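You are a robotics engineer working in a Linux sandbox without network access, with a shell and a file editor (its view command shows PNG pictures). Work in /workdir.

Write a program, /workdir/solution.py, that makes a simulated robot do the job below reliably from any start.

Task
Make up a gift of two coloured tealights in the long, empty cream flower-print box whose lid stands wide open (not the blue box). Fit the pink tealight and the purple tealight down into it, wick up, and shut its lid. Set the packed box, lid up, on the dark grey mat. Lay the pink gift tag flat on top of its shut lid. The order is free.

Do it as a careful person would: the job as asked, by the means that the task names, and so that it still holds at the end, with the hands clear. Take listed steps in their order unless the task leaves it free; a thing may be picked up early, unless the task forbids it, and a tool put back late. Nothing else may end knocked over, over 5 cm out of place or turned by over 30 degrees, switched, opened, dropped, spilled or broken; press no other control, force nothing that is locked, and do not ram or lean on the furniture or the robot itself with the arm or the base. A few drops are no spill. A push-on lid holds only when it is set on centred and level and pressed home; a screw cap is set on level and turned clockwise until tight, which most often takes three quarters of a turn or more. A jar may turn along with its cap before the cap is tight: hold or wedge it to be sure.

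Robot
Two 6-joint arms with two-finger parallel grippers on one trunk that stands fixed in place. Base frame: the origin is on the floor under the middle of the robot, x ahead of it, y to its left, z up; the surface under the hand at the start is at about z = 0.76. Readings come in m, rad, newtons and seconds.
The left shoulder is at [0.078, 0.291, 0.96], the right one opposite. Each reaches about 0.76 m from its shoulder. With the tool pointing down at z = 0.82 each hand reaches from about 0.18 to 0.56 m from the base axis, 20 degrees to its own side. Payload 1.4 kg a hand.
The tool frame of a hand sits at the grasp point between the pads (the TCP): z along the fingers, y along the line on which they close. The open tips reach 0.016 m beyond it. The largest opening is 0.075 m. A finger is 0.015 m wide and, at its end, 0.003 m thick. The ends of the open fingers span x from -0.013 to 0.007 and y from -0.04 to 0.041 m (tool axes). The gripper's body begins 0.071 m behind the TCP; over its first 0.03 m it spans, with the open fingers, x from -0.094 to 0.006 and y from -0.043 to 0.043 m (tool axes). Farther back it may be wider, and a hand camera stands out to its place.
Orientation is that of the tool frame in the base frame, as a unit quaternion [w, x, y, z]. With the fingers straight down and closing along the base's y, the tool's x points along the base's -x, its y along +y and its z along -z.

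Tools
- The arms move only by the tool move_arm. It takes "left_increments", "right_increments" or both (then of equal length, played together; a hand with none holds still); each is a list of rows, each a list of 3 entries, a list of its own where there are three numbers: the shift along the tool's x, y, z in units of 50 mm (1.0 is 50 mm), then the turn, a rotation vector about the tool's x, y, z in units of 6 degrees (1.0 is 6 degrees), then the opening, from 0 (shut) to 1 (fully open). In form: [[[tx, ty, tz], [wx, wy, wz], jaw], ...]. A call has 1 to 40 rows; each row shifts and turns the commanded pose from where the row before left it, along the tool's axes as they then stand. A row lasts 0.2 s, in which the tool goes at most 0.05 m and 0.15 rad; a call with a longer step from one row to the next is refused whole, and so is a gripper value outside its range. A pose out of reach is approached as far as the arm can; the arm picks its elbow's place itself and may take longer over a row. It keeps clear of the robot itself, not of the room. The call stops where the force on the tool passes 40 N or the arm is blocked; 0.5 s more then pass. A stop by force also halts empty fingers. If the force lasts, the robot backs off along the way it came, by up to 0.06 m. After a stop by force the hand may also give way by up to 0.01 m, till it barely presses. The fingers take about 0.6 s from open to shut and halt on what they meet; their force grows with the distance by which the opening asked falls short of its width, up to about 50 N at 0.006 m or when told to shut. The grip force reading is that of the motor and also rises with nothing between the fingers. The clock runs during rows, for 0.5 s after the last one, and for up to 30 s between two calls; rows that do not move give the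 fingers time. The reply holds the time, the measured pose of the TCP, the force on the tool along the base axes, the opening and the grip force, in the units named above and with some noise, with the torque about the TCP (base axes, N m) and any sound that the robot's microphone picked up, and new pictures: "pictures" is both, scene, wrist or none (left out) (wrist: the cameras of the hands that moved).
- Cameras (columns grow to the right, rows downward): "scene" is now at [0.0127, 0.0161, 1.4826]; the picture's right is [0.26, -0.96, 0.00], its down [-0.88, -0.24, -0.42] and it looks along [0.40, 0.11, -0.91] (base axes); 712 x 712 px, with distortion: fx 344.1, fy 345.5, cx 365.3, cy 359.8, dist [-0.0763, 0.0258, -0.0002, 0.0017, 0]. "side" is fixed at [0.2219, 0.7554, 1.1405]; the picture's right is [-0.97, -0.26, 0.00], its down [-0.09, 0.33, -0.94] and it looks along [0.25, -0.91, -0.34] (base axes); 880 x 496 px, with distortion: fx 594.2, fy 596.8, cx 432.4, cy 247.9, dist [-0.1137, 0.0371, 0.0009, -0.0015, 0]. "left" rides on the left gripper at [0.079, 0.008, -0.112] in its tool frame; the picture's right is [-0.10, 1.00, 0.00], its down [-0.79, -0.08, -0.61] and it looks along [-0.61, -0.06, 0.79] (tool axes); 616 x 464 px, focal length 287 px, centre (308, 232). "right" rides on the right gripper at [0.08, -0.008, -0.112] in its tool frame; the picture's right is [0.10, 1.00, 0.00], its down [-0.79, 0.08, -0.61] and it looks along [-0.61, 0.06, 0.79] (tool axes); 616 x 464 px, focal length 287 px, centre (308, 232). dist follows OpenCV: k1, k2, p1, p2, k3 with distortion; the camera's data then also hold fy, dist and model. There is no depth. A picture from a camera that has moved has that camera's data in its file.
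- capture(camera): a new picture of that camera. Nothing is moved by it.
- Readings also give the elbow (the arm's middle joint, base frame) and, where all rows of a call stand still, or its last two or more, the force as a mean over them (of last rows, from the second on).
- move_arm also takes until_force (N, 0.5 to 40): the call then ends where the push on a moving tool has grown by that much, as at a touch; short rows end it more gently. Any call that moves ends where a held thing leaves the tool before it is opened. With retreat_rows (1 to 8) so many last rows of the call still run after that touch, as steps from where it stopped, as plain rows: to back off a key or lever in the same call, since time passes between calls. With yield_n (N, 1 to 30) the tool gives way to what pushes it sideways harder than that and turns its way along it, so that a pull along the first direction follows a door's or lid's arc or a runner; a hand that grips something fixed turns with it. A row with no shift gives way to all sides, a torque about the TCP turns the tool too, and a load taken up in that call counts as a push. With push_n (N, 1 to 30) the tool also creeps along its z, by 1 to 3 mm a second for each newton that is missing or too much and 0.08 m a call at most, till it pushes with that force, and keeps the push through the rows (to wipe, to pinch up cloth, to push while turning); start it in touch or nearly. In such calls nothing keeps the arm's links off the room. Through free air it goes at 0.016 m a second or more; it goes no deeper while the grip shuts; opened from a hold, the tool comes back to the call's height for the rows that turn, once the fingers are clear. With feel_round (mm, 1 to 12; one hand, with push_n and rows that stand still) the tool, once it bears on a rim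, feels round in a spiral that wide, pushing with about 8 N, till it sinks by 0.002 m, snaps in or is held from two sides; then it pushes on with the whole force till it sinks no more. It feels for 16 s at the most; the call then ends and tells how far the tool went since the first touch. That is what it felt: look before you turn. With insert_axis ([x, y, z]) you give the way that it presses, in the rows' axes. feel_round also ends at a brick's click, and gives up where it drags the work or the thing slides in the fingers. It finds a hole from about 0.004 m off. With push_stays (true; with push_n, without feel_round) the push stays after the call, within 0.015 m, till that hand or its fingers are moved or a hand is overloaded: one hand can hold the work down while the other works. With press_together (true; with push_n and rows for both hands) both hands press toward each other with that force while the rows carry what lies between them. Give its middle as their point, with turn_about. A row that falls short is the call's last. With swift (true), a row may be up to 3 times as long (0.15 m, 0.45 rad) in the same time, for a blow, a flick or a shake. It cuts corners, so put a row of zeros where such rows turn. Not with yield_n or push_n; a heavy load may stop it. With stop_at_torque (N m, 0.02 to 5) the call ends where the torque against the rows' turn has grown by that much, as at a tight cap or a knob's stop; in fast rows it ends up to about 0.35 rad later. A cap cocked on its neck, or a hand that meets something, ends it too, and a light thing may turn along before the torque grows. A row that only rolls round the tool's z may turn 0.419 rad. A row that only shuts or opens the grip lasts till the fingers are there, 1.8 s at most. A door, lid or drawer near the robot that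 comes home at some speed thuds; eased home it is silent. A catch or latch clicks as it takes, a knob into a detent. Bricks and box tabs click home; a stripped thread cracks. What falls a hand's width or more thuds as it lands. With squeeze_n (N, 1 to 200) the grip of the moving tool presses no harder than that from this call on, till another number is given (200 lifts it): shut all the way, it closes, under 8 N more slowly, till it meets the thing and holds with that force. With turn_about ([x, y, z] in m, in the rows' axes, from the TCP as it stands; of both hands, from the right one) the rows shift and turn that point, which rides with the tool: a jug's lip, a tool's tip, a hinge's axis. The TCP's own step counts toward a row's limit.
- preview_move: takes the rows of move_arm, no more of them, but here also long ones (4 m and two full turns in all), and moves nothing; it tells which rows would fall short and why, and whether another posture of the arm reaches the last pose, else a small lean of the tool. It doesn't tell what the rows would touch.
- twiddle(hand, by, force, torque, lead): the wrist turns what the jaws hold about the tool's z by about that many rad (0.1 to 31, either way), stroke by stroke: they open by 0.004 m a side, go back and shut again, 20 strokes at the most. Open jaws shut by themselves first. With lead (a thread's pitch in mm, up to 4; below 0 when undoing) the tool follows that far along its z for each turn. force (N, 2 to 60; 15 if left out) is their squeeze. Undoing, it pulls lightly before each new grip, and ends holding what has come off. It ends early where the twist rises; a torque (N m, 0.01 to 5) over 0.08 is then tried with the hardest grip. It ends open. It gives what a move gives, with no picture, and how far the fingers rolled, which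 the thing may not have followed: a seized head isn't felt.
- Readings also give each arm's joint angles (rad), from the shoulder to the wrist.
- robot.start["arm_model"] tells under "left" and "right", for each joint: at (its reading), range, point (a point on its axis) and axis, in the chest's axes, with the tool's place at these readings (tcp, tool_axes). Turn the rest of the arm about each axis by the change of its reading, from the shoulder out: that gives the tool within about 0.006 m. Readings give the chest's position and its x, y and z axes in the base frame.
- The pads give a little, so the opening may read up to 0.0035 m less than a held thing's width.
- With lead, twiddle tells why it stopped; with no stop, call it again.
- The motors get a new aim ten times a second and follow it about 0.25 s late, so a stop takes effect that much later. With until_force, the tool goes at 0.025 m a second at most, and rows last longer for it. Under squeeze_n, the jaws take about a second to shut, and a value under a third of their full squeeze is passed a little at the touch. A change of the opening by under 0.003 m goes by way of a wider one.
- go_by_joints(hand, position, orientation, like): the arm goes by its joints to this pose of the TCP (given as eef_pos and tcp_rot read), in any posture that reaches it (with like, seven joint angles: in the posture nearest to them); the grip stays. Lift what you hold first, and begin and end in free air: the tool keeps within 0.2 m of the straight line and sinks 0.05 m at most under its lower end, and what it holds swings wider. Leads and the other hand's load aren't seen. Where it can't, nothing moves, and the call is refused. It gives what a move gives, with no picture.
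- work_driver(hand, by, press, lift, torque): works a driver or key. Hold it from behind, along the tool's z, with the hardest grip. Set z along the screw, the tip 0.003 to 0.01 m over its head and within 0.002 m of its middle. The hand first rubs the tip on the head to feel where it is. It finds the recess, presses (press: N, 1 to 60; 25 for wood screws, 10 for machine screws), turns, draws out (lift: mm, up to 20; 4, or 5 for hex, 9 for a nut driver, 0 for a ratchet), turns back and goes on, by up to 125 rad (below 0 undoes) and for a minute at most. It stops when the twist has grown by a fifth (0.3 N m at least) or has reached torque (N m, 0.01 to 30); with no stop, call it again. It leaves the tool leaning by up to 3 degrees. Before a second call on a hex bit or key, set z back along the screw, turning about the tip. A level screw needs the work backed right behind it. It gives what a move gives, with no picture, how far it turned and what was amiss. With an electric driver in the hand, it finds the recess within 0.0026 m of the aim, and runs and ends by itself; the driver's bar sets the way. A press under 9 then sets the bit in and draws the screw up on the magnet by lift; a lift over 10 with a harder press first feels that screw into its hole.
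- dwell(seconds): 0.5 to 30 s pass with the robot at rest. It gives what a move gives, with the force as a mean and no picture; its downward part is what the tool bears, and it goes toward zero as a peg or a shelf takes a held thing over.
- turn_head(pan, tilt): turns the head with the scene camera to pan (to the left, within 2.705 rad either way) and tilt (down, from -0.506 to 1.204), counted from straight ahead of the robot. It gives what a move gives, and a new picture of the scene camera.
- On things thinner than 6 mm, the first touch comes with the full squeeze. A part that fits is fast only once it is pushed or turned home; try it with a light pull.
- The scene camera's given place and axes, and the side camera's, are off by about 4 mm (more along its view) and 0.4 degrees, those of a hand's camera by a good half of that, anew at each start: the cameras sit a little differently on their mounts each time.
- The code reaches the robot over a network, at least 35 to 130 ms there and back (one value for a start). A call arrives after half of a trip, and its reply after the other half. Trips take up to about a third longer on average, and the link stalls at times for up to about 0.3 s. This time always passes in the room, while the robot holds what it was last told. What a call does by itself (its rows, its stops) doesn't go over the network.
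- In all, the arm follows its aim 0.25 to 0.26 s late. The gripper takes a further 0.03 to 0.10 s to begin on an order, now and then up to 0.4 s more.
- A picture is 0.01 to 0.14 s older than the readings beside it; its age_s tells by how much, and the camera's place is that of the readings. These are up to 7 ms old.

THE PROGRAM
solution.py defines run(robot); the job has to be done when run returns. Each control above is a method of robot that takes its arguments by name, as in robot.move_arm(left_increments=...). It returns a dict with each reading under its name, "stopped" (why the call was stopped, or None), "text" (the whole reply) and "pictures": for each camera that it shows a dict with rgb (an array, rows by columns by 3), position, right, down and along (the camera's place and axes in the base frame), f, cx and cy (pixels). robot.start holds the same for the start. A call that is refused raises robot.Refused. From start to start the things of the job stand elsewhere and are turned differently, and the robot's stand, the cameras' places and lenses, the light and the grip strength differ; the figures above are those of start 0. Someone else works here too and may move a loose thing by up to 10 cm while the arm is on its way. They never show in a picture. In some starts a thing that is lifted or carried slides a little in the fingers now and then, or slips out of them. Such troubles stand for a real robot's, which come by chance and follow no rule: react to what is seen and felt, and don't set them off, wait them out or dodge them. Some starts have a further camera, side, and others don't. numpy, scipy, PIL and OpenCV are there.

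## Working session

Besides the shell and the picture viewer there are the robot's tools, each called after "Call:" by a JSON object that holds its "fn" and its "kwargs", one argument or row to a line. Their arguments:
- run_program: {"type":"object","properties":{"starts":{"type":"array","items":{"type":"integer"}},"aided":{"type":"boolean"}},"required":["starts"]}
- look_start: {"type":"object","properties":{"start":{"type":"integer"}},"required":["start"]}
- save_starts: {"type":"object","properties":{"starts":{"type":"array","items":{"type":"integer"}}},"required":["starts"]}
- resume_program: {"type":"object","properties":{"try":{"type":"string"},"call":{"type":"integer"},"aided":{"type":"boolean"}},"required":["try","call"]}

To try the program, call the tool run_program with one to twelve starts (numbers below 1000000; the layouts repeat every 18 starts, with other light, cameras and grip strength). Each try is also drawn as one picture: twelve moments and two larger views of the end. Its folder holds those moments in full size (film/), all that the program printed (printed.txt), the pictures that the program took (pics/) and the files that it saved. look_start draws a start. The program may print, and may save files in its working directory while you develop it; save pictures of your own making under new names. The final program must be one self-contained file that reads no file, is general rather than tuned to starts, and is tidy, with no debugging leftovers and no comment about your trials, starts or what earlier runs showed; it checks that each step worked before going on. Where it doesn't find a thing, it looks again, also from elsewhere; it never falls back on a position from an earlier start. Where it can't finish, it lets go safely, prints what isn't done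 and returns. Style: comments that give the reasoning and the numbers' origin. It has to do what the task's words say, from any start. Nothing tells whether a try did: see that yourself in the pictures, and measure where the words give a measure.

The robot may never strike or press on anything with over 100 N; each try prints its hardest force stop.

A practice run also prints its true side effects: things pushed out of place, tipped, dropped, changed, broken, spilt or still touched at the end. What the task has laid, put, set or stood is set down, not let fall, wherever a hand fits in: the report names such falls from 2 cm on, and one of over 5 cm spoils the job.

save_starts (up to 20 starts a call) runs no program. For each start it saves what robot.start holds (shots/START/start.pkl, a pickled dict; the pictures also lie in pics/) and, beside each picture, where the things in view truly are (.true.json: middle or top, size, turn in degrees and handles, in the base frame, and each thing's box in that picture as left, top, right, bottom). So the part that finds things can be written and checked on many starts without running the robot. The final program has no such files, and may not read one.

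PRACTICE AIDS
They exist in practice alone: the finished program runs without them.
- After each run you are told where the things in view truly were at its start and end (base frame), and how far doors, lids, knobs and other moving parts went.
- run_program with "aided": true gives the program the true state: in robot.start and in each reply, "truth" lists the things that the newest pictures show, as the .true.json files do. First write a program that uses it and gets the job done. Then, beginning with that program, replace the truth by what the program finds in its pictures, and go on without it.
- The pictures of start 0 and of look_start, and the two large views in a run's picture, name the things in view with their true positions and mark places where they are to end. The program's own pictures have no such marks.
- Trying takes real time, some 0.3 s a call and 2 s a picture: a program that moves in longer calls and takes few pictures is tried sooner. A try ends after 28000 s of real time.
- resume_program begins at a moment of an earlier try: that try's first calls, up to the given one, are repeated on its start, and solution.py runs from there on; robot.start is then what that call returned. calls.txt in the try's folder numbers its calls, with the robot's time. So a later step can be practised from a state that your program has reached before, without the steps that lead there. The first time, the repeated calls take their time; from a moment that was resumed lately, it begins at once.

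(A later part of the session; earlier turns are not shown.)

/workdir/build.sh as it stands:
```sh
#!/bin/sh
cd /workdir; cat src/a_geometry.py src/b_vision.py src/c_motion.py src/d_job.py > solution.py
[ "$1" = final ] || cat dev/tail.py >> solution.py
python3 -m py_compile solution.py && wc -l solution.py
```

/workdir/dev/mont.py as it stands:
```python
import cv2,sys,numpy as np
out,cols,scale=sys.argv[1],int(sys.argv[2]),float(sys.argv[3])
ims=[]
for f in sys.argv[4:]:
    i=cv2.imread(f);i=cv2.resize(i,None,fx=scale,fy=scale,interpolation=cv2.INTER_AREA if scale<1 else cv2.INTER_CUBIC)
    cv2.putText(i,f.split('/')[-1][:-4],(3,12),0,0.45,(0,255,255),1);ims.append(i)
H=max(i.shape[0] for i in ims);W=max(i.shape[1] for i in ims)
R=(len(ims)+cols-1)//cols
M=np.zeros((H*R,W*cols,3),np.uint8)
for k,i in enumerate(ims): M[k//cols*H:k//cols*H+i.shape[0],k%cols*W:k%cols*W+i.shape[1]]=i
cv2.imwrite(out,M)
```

```bash
cd /workdir && cat src/b_vision.py
```

```text
# ---------------------------------------------------------------------------------------------
# What the things look like. A thing's frame is at the middle of its foot.
# ---------------------------------------------------------------------------------------------

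def lid_frame(angle):
    """In the box's frame. The lid lies along its own y; its flaps hang along -z."""
    return pose(HINGE, X * angle)


def outline(kind, eye, lid):
    """The straight edges of a thing as (from, to, on_lid).

    eye is the camera in the thing's frame. All but the box's edges run anticlockwise as seen
    from above, so that the thing lies to their left.
    """
    if kind in LIGHTS:
        angles = np.linspace(0, 2 * math.pi, 33)
        # Corners a little outside the circle put each chord's middle on it.
        radius = WAX_RADIUS / math.cos(math.pi / 32)
        ring = [(radius * math.cos(a), radius * math.sin(a), LIGHT_HEIGHT) for a in angles]
        return [(a, b, False) for a, b in zip(ring, ring[1:])]
    rim = BOX[0] - WALL, BOX[1] - WALL, BOX[2]      # along the middle of the card
    length, width, height = {"mat": MAT, "tag": TAG, "box": rim if lid else SHUT_BOX}[kind]
    corners = np.array([(1, -1, 0), (1, 1, 0), (-1, 1, 0), (-1, -1, 0)]) * (length / 2, width / 2, 0)
    edges = []
    for a, b in zip(corners, np.roll(corners, -1, axis=0)):
        along = (b - a) / np.linalg.norm(b - a)
        side_seen = (eye - a) @ np.cross(along, Z) > 0
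        # A wall's foot counts where it shows 0.01 rad, or three pixels, apart from the rim.
        foot_seen = (eye - a) @ np.cross(along, Z) * height > 0.01 * (eye @ eye)
        if kind == "mat":                       # dark all over, so only its silhouette shows
            rise = 0.0004 if side_seen else height - 0.0004     # its edges are a little rounded
            edges.append((a + Z * rise, b + Z * rise, False))
        elif kind == "tag":                     # two of its corners are clipped by 12 mm
            edges.append((a + along * 0.013 + Z * height, b - along * 0.013 + Z * height, False))
        else:
            fold = lid > 0 and along[0] > 0.5
            if not (fold and side_seen):        # from behind, the fold is too faint
                rise = Z * (HINGE[2] if fold else height)
                edges.append((a + rise, b + rise, False))
            if foot_seen:
                out = np.cross(along, Z) * (BOX[1] - width) / 2
                edges.append((a + out, b + out, False))
    if kind == "box" and lid:
        end = length / 2
        edges += [((-end, LID_WIDTH, 0), (end, LID_WIDTH, 0), True),
                  ((end, 0, 0), (end, LID_WIDTH, 0), True), ((-end, 0, 0), (-end, LID_WIDTH, 0), True)]
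        if apply(inverse(lid_frame(lid)), eye)[2] > -FLAP:      # else the flap is cream on cream
            edges.append(((0.008 - end, LID_WIDTH - WALL, -FLAP), (end - 0.008, LID_WIDTH - WALL, -FLAP), True))
    return edges


def sample_edges(edges, spacing):
    """Points along edges, the edges' directions there, and which points ride on the lid."""
    points, directions, on_lid = [], [], []
    for a, b, moves in edges:
        a, b = np.array(a, float), np.array(b, float)
        length = np.linalg.norm(b - a)
        count = max(1, round(length / spacing))
        points += [a + (b - a) * (i + 0.5) / count for i in range(count)]
        directions += [(b - a) / length] * count
        on_lid += [moves] * count
    return np.array(points), np.array(directions), np.array(on_lid)


def with_lid(points, on_lid, angle):
    return np.where(on_lid[:, None], apply(lid_frame(angle), points), points)


def thing_points(kind, lid):
    """Points round a thing's foot and along its upper edges."""
    points, _, on_lid = sample_edges(outline(kind, Z, lid), 0.01)
    return np.vstack([with_lid(points, on_lid, lid), points[~on_lid] * (1, 1, 0)])


def blocks(kind, lid):
    """A thing as solid blocks (frame, half sizes), for telling what hides what."""
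    if kind in LIGHTS:      # three narrow blocks, turned against each other, stand for the disc
        half = (LIGHT_RADIUS, LIGHT_RADIUS / 2, LIGHT_HEIGHT / 2)
        return [(pose(Z * half[2], Z * a * DEG), half) for a in (0, 60, 120)]
    if kind != "box":       # the tag counts as 5 mm thick, so that it hides what it lies on
        half = np.array(MAT if kind == "mat" else (*TAG[:2], 0.005)) / 2
        return [(pose(Z * half[2]), half)]
    a, b, c, thin = (BOX[0] - WALL) / 2, (BOX[1] - WALL) / 2, BOX[2] / 2, 1e-4
    result = [(pose(), (a, b, thin)),
              (lid_frame(lid) @ pose(Y * LID_WIDTH / 2), (a, LID_WIDTH / 2, thin)),
              (lid_frame(lid) @ pose((0, LID_WIDTH - WALL, -FLAP / 2)), (a, thin, FLAP / 2))]
    for sign in (1, -1):
        result += [(pose((0, sign * b, c)), (a, thin, c)), (pose((sign * a, 0, c)), (thin, b, c)),
                   (lid_frame(lid) @ pose((sign * (a - WALL), 0.021, -FLAP / 2)), (thin, 0.016, FLAP / 2))]
    return result


def behind(frame, half, eye, points):
    """Which points a block hides from the eye. A point on the block's near face is not hidden."""
    eye, points = apply(inverse(frame), eye), apply(inverse(frame), points)
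    rays = points - eye + 1e-12
    crossings = np.stack([(-np.array(half) - eye) / rays, (np.array(half) - eye) / rays])
    enter, leave = crossings.min(axis=0).max(axis=1), crossings.max(axis=0).min(axis=1)
    return (enter < leave) & (enter > 0) & ((1 - enter) * np.linalg.norm(rays, axis=1) > 0.003)


def finger_outline(opening):
    """The silhouette of both fingertips in the tool's frame, as the hand's camera shows it."""
    edges = []
    for sign in (1, -1):
        corners = [(x, sign * (opening / 2 + y), z) for x, y, z in FINGER_CORNERS][::sign]
        edges += [(a, b, False) for a, b in zip(corners, corners[1:])]
    return edges


def ramp(value, zero, one):
    return np.clip((value - zero) / (one - zero), 0, 1)


class View:
    """One picture, with the arm's joint readings and opening if a hand's camera took it."""

    def __init__(self, camera, picture, q=None, opening=None):
        self.camera, self.q, self.opening = camera, q, opening
        self.given = np.eye(4)
        self.given[:3] = np.column_stack([picture[k] for k in ("right", "down", "along", "position")])
        self.focal = np.array([picture["f"], picture.get("fy", picture["f"])])
        self.centre = np.array([picture["cx"], picture["cy"]]) - 0.5    # to pixel middles
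        self.lens = picture.get("dist", np.zeros(5))
        self.rgb = cv2.GaussianBlur(np.asarray(picture["rgb"], np.float32), (0, 0), 0.7)
        self.clear = np.ones(self.rgb.shape[:2], np.float32)
        if q is not None:
            self.hide_gripper()
        self.weigh_colours()

    def hide_gripper(self):
        """The fingers and the body, traced in the hand's picture with a margin of some pixels."""
        half = self.opening / FULL_OPENING
        for sign in (1, -1):
            finger = [(76 * half - 18, 174), (76 * half + 22, 174), (160 * half + 110, 300),
                      (160 * half + 110, 464), (60 * half - 22, 464)]
            cv2.fillPoly(self.clear, [np.int32([(308 + sign * u, v) for u, v in finger])], 0)
        self.clear[310:, 80:540] = 0

    def weigh_colours(self):
        """Log brightness, redness and blueness against the white desk.

        That takes out each camera's exposure and cast. The desk is what is bright, and of that
        the less blue part, since the grid pad is lavender.
        """
        logs = np.log(self.rgb + 6)
        planes = np.dstack([logs.mean(axis=2), logs[..., 0] - logs[..., 1], logs[..., 2] - logs[..., 1]])
        x, y = np.meshgrid(np.arange(0.15, 0.75, 0.008), np.arange(-0.55, 0.55, 0.008))
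        pixels = self.project(self.given, np.column_stack([x.ravel(), y.ravel(), x.ravel() * 0 + TABLE]))
        desk = self.pick(planes, pixels)[self.pick(self.clear, pixels) > 0.99]
        if len(desk) < 50:
            desk = planes[::4, ::4].reshape(-1, 3)
        desk = desk[desk[:, 0] >= np.percentile(desk[:, 0], 55)]
        white = np.median(desk[:, 0]), np.median(desk[:, 1]), np.percentile(desk[:, 2], 35)
        self.bright, self.red, self.blue = np.moveaxis(planes - np.float32(white), 2, 0)
        # The desk's red at the top of its range leaves no room for anything redder.
        self.burnt = white[0] + (2 * white[1] - white[2]) / 3 > math.log(250 + 6)

    def project(self, camera_pose, points):
        local = apply(inverse(camera_pose), points)
        flat = local[..., :2] / np.maximum(local[..., 2:], 1e-3)
        x, y = flat[..., 0], flat[..., 1]
        k1, k2, p1, p2, k3 = self.lens
        r2 = np.minimum(x * x + y * y, 4)       # the lens model holds only within the picture
        scale = 1 + r2 * (k1 + r2 * (k2 + r2 * k3)) + 2 * (p1 * y + p2 * x)
        return np.stack([x * scale + p2 * r2, y * scale + p1 * r2], axis=-1) * self.focal + self.centre

    @staticmethod
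    def pick(image, pixels):
        """The image's values at these pixels; 0 outside it."""
        grid = np.float32(np.clip(pixels, -9, 9999))
        values = cv2.remap(image, grid.reshape(-1, grid.shape[-2], 2), None, cv2.INTER_LINEAR)
        return values.reshape(grid.shape[:-1] + image.shape[2:])

    def likeness(self, kind):
        """From 0 to 1, how well each pixel has the thing's colour.

        Measured (bright, red, blue): mat (-0.8, -0.06, 0.05), pink wax (0, 0.14, 0.08), tag
        (0, 0.19, 0.08), purple wax (-0.15, 0.03, 0.16), the box's flap (-0.16, 0.03, -0.04).
        Not wanted: grid pad (0, -0.02, 0.05), peach paper (-0.1, 0.09, -0.07), and the pink ink
        pad, which is far redder. Shade darkens the wax and deepens its colour.
        """
        bright, red, blue = self.bright, self.red, self.blue
        if kind == "mat":
            like = (ramp(bright, -0.4, -0.55) * ramp(bright, -1.6, -1.3) * ramp(blue - red, 0, 0.04)
                    * ramp(red, -0.25, -0.17))
        elif kind == "purple":
            like = ramp(blue, 0.07, 0.11) * ramp(red, -0.04, -0.01) * ramp(blue - red, 0.02, 0.06)
        elif kind == "box":
            like = (ramp(red - blue, 0.02, 0.06) * ramp(red - blue, 0.25, 0.18) * ramp(red, -0.03, 0)
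                    * ramp(bright, -0.65, -0.45))
        else:
            like = (ramp(red, 0.05, 0.09) * ramp(red, 0.45, 0.35) * ramp(blue, -0.03, 0.01)
                    * ramp(red - blue, -0.03, 0.01))
            # Overexposed, pink is white with a little green missing.
            like = np.maximum(like, ramp(self.rgb[..., 0], 244, 251) * ramp(np.minimum(red, blue), 0.015, 0.03)
                              * ramp(red, 0.45, 0.35))
        return np.float32(like * (1 if kind == "mat" else ramp(bright, -1.3, -1.0)) * self.clear)

    def flowers(self, pixels, step):
        """From 0 to 1, how well a grid of pixels step apart shows small spots on bright card."""
        window = (2 * round(0.007 / step) + 1,) * 2         # a flower is up to 12 mm across
        paleness = self.pick(self.bright - np.hypot(self.red, self.blue), pixels)
        ground = cv2.morphologyEx(paleness, cv2.MORPH_CLOSE, np.ones(window))
        spots = cv2.blur(np.minimum(ground - paleness, 0.2), window)
        return np.float32(ramp(spots, 0.025, 0.05) * ramp(ground, -0.25, -0.15) * self.pick(self.clear, pixels))

    def room(self, camera_pose, points):
        """How far each point lies from whatever is not plain white desk: an edge, a colour, the pad."""
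        step, corner = 0.003, np.array([0, -0.6])
        cells = corner + np.dstack(np.meshgrid(np.arange(250), np.arange(400))) * step
        pixels = self.project(camera_pose, np.dstack([cells, np.full(cells.shape[:2], TABLE)]))
        bright, red, blue, clear = (cv2.blur(self.pick(plane, pixels), (2, 2))
                                    for plane in (self.bright, self.red, self.blue, self.clear))
        plain = (bright > -0.4) & (np.hypot(*np.gradient(bright)) < 0.03) & (np.hypot(red, blue) < 0.045)
        room = cv2.distanceTransform(np.uint8(plain & (clear > 0.99)), cv2.DIST_L2, 5) * step
        return self.pick(room, (points[..., :2] - corner) / step)

    def find_edges(self, kind, pixels, normals, reach):
        """How far along each normal the best edge lies, within reach pixels; NaN if there is none.

        The normals point into the thing, which is darker, redder or bluer than what is round it.
        The box is seen against all sorts of things, so there any change of colour counts.
        """
        steps = np.arange(-reach - 1, reach + 1.01, 0.25)
        lines = pixels[:, None] + steps[None, :, None] * normals[:, None]
        # Each picture is scaled so that a slope of 1 a pixel is well over its grain.
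        if kind == "box":
            image = np.dstack([self.bright / 0.05, self.red / 0.04, self.blue / 0.04])
        elif kind in ("mat", "fingers"):
            image = self.rgb.mean(axis=2) / -10
        else:
            image = (self.blue if kind == "purple" else self.red) / 0.012
        sideways = normals[:, None, ::-1] * (1, -1)
        profile = np.mean([self.pick(image, lines + sideways * k) for k in (-1.5, 0, 1.5)], axis=0)
        slope = profile[:, 4:] - profile[:, :-4]
        if kind == "box":
            slope = np.linalg.norm(slope, axis=2)
        peak = (slope[:, 1:-1] >= slope[:, :-2]) & (slope[:, 1:-1] > slope[:, 2:])
        steps, slope, rows = steps[3:-3], slope[:, 1:-1] * peak, np.arange(len(pixels))
        expected, width = np.zeros(len(pixels)), reach + 1
        if reach > 6:       # from afar, the whole outline first slides to where it meets most edges
            slides = np.mgrid[-reach:reach, -reach:reach].reshape(2, -1).T
            slides = slides[np.hypot(*slides.T) < reach - 1]
            meets = np.clip(slope, 0, 2) * (self.pick(self.clear, lines[:, 3:-3]) if kind == "mat" else 1)
            meets = cv2.dilate(meets, np.ones((1, 11 + 2 * (reach // 8))))  # an outline so far off is also warped
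            score = meets[rows, np.int32((slides @ normals.T - steps[0]) * 4)].mean(axis=1)
            slide = slides[(score * (1 - 0.2 * (slides ** 2).sum(axis=1) / reach ** 2)).argmax()]
            expected, width = normals @ slide, 4
        slope = slope * (np.abs(steps - expected[:, None]) < width)
        best = (slope * (1 - 0.5 * ((steps - expected[:, None]) / width) ** 2)).argmax(axis=1)
        return np.where(slope[rows, best] > 1, steps[best], np.nan)


def search(view, camera_pose, kind, centre, reach, foot, lid, heading=None):
    """The three likeliest places (score, pose) of an upright thing within reach of centre.

    If a heading is given, the thing is turned by 45 degrees from it at most.

    The picture is laid out flat at the heights of the thing's template points; the template is
    then tried at every cell and heading. Coloured things are that colour inside and not round
    about. The box is its long edges, and a flap of plain cream card, which no other box has.
< truncated lines 264-314 >
...(size, size), np.float32)
        for (x, y, z), what, weight in template:
            key = round(z, 3), what
            if key not in maps:
                colour, (gx, gy) = layer(key[0])
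                if what:    # a clean edge changes by 0.08 a cell or more across and not along
                    across, along = np.abs(gy * cos - gx * sin), np.abs(gx * cos + gy * sin)
                    colour = np.clip((across - along if what == 1 else along - across) / 0.08, 0, 1)
                maps[key] = colour
            i, j = pad + round((x * cos - y * sin) / step), pad + round((x * sin + y * cos) / step)
            score += weight * maps[key][i:i + size, j:j + size]
        best_heading[score > best] = heading
        best = np.maximum(best, score)
    best[cells[pad:-pad, pad:-pad, 0] < CHEST_PLATE[0]] = -1        # the plate is as dark as the mat
    found = []
    for _ in range(3):
        i, j = np.unravel_index(best.argmax(), best.shape)
        found.append((float(best[i, j]), pose((*cells[i + pad, j + pad], foot), Z * best_heading[i, j])))
        cv2.circle(best, (int(j), int(i)), round(0.008 / step if kind == "box" else 0.02 / step), -1, -1)
    return found


# ---------------------------------------------------------------------------------------------
# The filter: the arms' errors, the cameras' mounts and the things' poses in one state
# ---------------------------------------------------------------------------------------------

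# Spreads before anything is seen. Arm: six joint offsets (the tool is "2 to 6 degrees" off), the
# shoulder's shift and tilt, the sag of three joints under the arm's weight, and a last shift and
# turn for the play in the gears, which holds only near one posture.
ARM_SPREAD = [0.03] * 6 + [0.006] * 3 + [0.015] * 2 + [0.012] * 3 + [0.0012] * 3 + [0.005] * 3
PLAY = slice(14, 20)
HAND_MOUNT_SPREAD = [0.002, 0.002, 0.003] + [0.003] * 3
MOUNT_SPREAD = {"scene": [0.004, 0.004, 0.006] + [0.007] * 3,
                "left": HAND_MOUNT_SPREAD, "right": HAND_MOUNT_SPREAD}

Fit = namedtuple("Fit", "world support seen surprise")


class World:
    """What is believed. A thing's state is a small shift and turn from its anchor, and a lid angle."""

    def __init__(self, lid=LID_OPEN):
        parts = {("arm", side): ARM_SPREAD for side in SIDES}
        parts.update({("mount", camera): spread for camera, spread in MOUNT_SPREAD.items()})
        parts.update({name: [0] * 7 for name in THINGS})
        parts["swell"] = [1]        # of a whole outline in one picture, in standard deviations
        self.index, start = {}, 0
        for key, spread in parts.items():
            self.index[key] = np.arange(start, start + len(spread))
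            start += len(spread)
        self.state = np.zeros(start)
        self.state[self.index["box"][6]] = lid      # it is exactly 0 once the lid has caught
        self.cov = np.diag(np.concatenate(list(parts.values())) ** 2)
        self.anchor = {}        # in the base frame; for a held thing in its holder's tool frame
        self.holder = {}
        self.last_q = {}

    def fork(self):
        return copy.deepcopy(self)

    def part(self, key):
        return self.state[self.index[key]]

    def reset(self, key, values, spread):
        index = self.index[key]
        self.state[index] = values
        self.cov[index], self.cov[:, index] = 0, 0
        self.cov[index, index] = spread ** 2

    # ----- arms and cameras

    def joint_errors(self, side, q):
        """Offsets, and sag in proportion to each joint's lever (0.3 m counts as one)."""
        errors = self.part(("arm", side))
        hand = 0.17 * math.sin(q[1] + q[2] + q[3])
        forearm = hand + FOREARM * math.sin(q[1] + q[2] - FOREARM_BEND)
        levers = np.array([forearm + UPPER_ARM * math.sin(q[1]) - 0.35, forearm - 0.2, hand]) / 0.3
        return errors[:6] + np.concatenate([[0], errors[11:14] * levers, [0, 0]])

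    def shoulder_error(self, side):
        errors = self.part(("arm", side))
        return pose(shoulder(side) + errors[6:9], (*errors[9:11], 0)) @ pose(-shoulder(side))

    def play(self, side):
        errors = self.part(("arm", side))[PLAY]
        return pose(errors[:3], errors[3:])

    def tool(self, side, q):
        """Where the tool truly is at these readings."""
        return self.shoulder_error(side) @ forward(side, q + self.joint_errors(side, q)) @ self.play(side)

    def readings(self, side, tool):
        """The readings at which the tool truly has this pose, and the reach to spare."""
        q, spare = backward(side, inverse(self.shoulder_error(side)) @ tool @ inverse(self.play(side)))
        return q - self.joint_errors(side, q - self.joint_errors(side, q)), spare

    def camera(self, view):
        errors = self.part(("mount", view.camera))
        frame = view.given
        if view.q is not None:
            frame = self.tool(view.camera, view.q) @ inverse(forward(view.camera, view.q)) @ frame
        return frame @ pose(errors[:3], errors[3:])

    def note_posture(self, side, q):
        """The play is forgotten as the joints move on: most of it within half a radian."""
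        keep = math.exp(-np.linalg.norm(q - self.last_q.get(side, q)) / 0.4)
        index = self.index["arm", side][PLAY]
        self.state[index] *= keep
        self.cov[index] *= keep
        self.cov[:, index] *= keep
        self.cov[index, index] += (1 - keep ** 2) * np.array(ARM_SPREAD[PLAY]) ** 2
        self.last_q[side] = q

    def set_lid(self, angle):
        index = self.index["box"][6]
        self.state[index], self.cov[index], self.cov[:, index] = angle, 0, 0
        self.cov[index, index] = 0.1 ** 2 * (angle != 0)

    def let_lid_swing(self):
        """An open lid sways by some degrees at the lightest touch."""
        index = self.index["box"][6]
        self.cov[index, index] += 0.04 ** 2 * (self.lid != 0)

    # ----- things

    def put(self, name, frame, spread, lid=None, holder=None):
        """Believe a thing to be at frame, give or take spread (shift, turn and lid, in its axes)."""
        lid = self.lid if lid is None else lid
        free = [1] * 5 + [name not in LIGHTS, name == "box" and lid != 0]
        self.reset(name, [0] * 6 + [lid], np.array(spread) * free)
        self.anchor[name] = frame
        self.holder[name] = holder

    def forget(self, name):
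        self.anchor.pop(name, None)
        self.holder.pop(name, None)

    @property
    def lid(self):
        return self.part("box")[6]

    def hold(self, name):
        """A thing's pose in the frame of its anchor's parent: the base, or the tool that holds it."""
        state = self.part(name)
        return self.anchor[name] @ pose(state[:3], state[3:6])

    def thing(self, name):
        side = self.holder[name]
        return self.hold(name) if side is None else self.tool(side, self.last_q[side]) @ self.hold(name)

    def gap(self, points, skip=None):
        """The least distance from these points to a thing that lies on the desk.

        An open lid gives way at a touch, so it counts as standing at its stop.
        """
        least, lid = 1.0, LID_STOP if self.lid > 100 * DEG else self.lid
        for name in self.anchor:
            if name != skip and self.holder[name] is None:
                local = apply(inverse(self.thing(name)), points)
                if np.linalg.norm(local, axis=1).min() < 0.15:      # no thing is so large
                    for frame, half in blocks(name, lid):
                        outside = np.maximum(np.abs(apply(inverse(frame), local)) - half, 0)
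                        least = min(least, np.linalg.norm(outside, axis=1).min())
        return least

    def resting(self, name, place):
        """How a thing comes to lie at a place: on the lowest plane that clears what is under it.

        The grid pad is not mapped, so the desk counts as half way up to it.
        """
        level = pose((*place[:2, 3], TABLE), Z * yaw_of(place))
        if name == "mat":
            return level
        size = {"box": BOX, "tag": TAG}.get(name, [1.8 * LIGHT_RADIUS] * 3)     # a square of the disc's area
        foot = np.mgrid[-0.5:0.5:25j, -0.5:0.5:25j, :1].reshape(3, -1).T * size
        heights = np.full(len(foot), PAD / 2)
        for other, size in [("mat", MAT)] + [("box", SHUT_BOX)] * (name == "tag" and not self.lid):
            if other in self.anchor:        # an overlap of 3 mm may be no more than an error
                frame = self.thing(other)
                over = np.abs(apply(inverse(frame) @ level, foot)[:, :2]) < np.array(size[:2]) / 2 - 0.003
                heights[over.all(axis=1)] = frame[2, 3] + size[2] - TABLE
        slopes = np.mgrid[-20:21, -20:21].reshape(2, -1).T * 0.04
        middles = (heights - slopes @ foot[:, :2].T).max(axis=1)
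        best = (middles + 0.002 * np.hypot(*slopes.T)).argmin()     # of equals, the most level
        return level @ pose(Z * middles[best], np.cross((*np.arctan(slopes[best]), 0), Z))

    def supposing(self, name, place):
        """A copy of the belief in which a thing lies roughly at this place."""
        world, frame = self.fork(), self.resting(name, place)
        slant = tilt_of(frame)      # what leans on an edge may well have slid down it
        height, tilt = (0.0005, 0.004) if name == "mat" else (0.003 + 0.01 * slant, 0.03 + 0.4 * slant)
        world.put(name, frame, (0.02, 0.02, height, tilt, tilt, 0.2, 0.1))
        return world

    def hidden(self, view, points, name):
        """Which of these points of one thing lie outside the picture or behind something."""
        camera = self.camera(view)
        result = view.pick(view.clear, view.project(camera, points)) < 0.99
        if name in LIGHTS and self.holder[name] == view.camera:
            result[:] = False       # it lies between the pads, as does the camera
        result |= behind(pose(Z * (CHEST_PLATE[2] - 0.03)), (*CHEST_PLATE[:2], 0.035), camera[:3, 3], points)
        for other in self.anchor:
            if other != name or name == "box":
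                for frame, half in blocks(other, self.lid):
                    grown = np.array(half) + (0 if other == name else (0.002, 0.002, 0))
                    result |= behind(self.thing(other) @ frame, grown, camera[:3, 3], points)
        return result

    def fit(self, view, name, reaches):
        """Pull a copy of the belief onto a thing's edges (an iterated Kalman update).

        reaches are the ever shorter distances, in pixels, within which edges are sought. The
        result tells the share of the expected edge points that were found, how many those were,
        and how far the belief had to bend (squared, in standard deviations).
        """
        world = self.fork()
        active = [self.index["swell"], self.index["mount", view.camera]]
        if name != "fingers":
            active.append(self.index[name])
            if view.q is not None and self.holder[name] is None:
                active.append(self.index["arm", view.camera])
        active = np.concatenate(active)
        active = active[self.cov[active, active] > 0]

        def frame():
            return world.tool(view.camera, view.q) if name == "fingers" else world.thing(name)

        def pixels(points, on_lid):
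            local = with_lid(points + outward * world.part("swell"), on_lid, world.lid)
            return view.project(world.camera(view), apply(frame(), local))

        eye = apply(inverse(frame()), world.camera(view)[:3, 3])
        if name == "fingers":
            points, directions, on_lid = sample_edges(finger_outline(view.opening), 0.0015)
        else:
            points, directions, on_lid = sample_edges(outline(name, eye, world.lid), 0.004)
            seen = ~world.hidden(view, apply(frame(), with_lid(points, on_lid, world.lid)), name)
            points, directions, on_lid = points[seen], directions[seen], on_lid[seen]
        # Blur moves a coloured outline in or out by half a pixel; a tealight's rim, which may or
        # may not mirror the wax, by 0.4 mm more.
        pixel = np.linalg.norm(eye) / view.focal[0]
        swell = 0 if name in ("box", "fingers") else pixel / 2 + 0.0004 * (name in LIGHTS)
        outward = np.cross(directions, Z) * swell
        if len(points) < 10:
            return Fit(self, 0.0, len(points), 0.0)
        # Neighbouring points share their errors: all of them together count as some eight
        # measurements of 0.35 pixels each.
        variance = 0.35 ** 2 * len(points) / 8
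        prior = self.cov[np.ix_(active, active)]
        for reach in reaches:
            here = pixels(points, on_lid)
            tangents = pixels(points + directions * 1e-4, on_lid) - here
            normals = tangents[:, ::-1] * (1, -1) / np.linalg.norm(tangents, axis=1)[:, None]
            gaps = view.find_edges(name, here, normals, reach)
            found = np.isfinite(gaps)
            targets = here + normals * np.nan_to_num(gaps)[:, None]
            slopes = np.zeros((len(points), len(active)))
            for column, k in enumerate(active):
                world.state[k] += 1e-4
                slopes[:, column] = ((pixels(points, on_lid) - here) * normals).sum(axis=1) / 1e-4
                world.state[k] -= 1e-4
            aims = np.nan_to_num(gaps) + slopes @ (world.state - self.state)[active]
            misses = np.nan_to_num(gaps)
            for scale in (reach, reach / 2, reach / 3):     # stray edges lose their weight
                weights = found / variance / (1 + (misses / max(scale, 0.8)) ** 2) ** 2
                information = slopes.T @ (slopes * weights[:, None])
                system = np.eye(len(active)) + information @ prior
                pull = np.linalg.solve(system, slopes.T @ (weights * aims))
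                misses = aims - slopes @ prior @ pull
            world.state = self.state + self.cov[:, active] @ pull
            world.state[self.index["box"][6]] = min(world.lid, LID_STOP)
        world.cov = self.cov - self.cov[:, active] @ np.linalg.solve(system, information) @ self.cov[active]
        world.cov = (world.cov + world.cov.T) / 2
        misses = ((targets - pixels(points, on_lid)) * normals).sum(axis=1)
        met = found & (np.abs(misses) < max(1.3, 0.0013 / pixel))     # the card has two edges 1 mm apart
        world.reset("swell", 0, 1)
        return Fit(world, met.mean(), len(points), pull @ prior @ pull)

    def blur(self, view, name):
        """By how many pixels a thing's middle may be off in this view (one standard deviation)."""
        active = np.flatnonzero(self.cov.diagonal() > 0)

        def middle():
            return view.project(self.camera(view), self.thing(name)[:3, 3])

        here, slopes = middle(), np.zeros((2, len(self.state)))
        for k in active:
            self.state[k] += 1e-4
            slopes[:, k] = (middle() - here) / 1e-4
            self.state[k] -= 1e-4
        return math.sqrt(np.trace(slopes @ self.cov @ slopes.T))
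```

```bash
cd /workdir && python3 dev/mont.py v/m.png 3 0.75 runs/045_start5/pics/042_scene.png runs/045_start5/pics/052_scene.png runs/045_start5/pics/055_left.png runs/045_start5/film/05_106s.png runs/045_start5/film/06_121s.png runs/045_start5/film/07_136s.png
```

```text
(no output)
```

View /workdir/v/m.png

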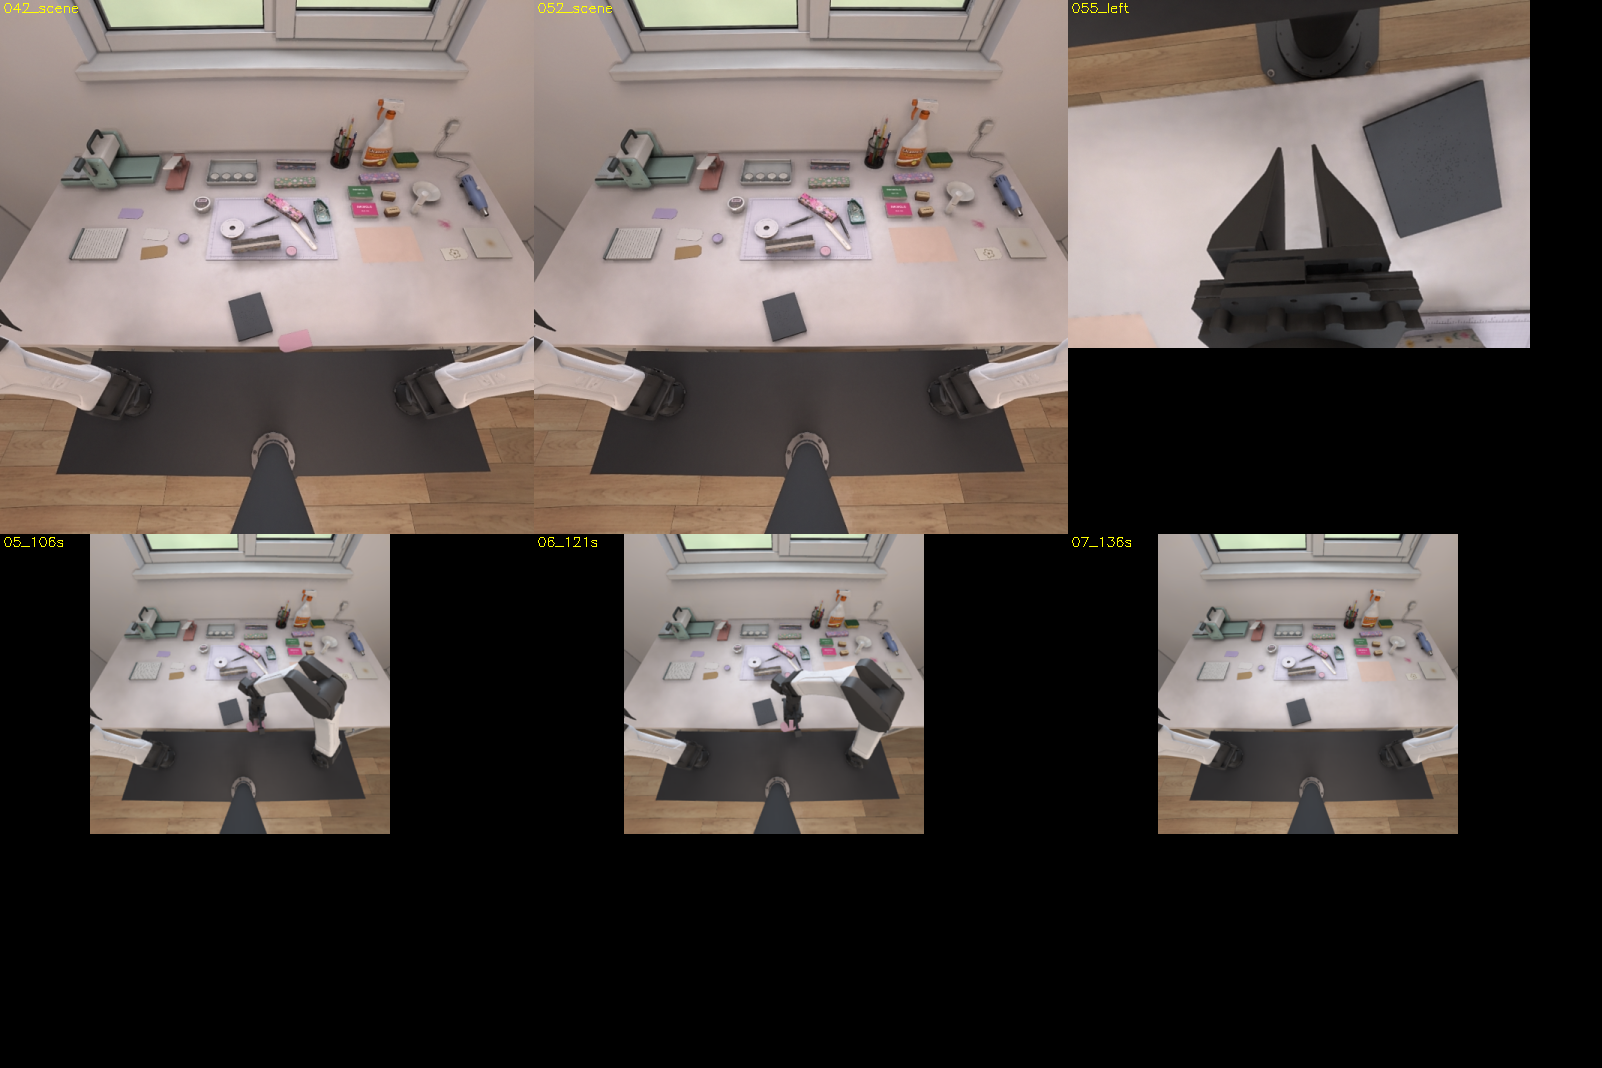

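```bash
cd /workdir && ./build.sh && cat dev/chk.sh
```

```text
1741 solution.py
#!/bin/sh
# the notable lines of runs: chk.sh 027
for f in /workdir/runs/$1_*/out.txt; do echo "### $f"; grep "PRINT\|!!\|out of reach\|packed\|END\|plan_stop\|Trace" $f | grep -v "click" | cut -c1-170; echo "BAD hand fits: $(grep -v 'scene\|fingers' $f | grep -c BAD), max force $(grep -o ' f \[[^]]*\]' $f | tr -d 'f[]' | awk -F, '{m=sqrt($1*$1+$2*$2+$3*$3); if(m>M)M=m} END{print M}')"; done
```

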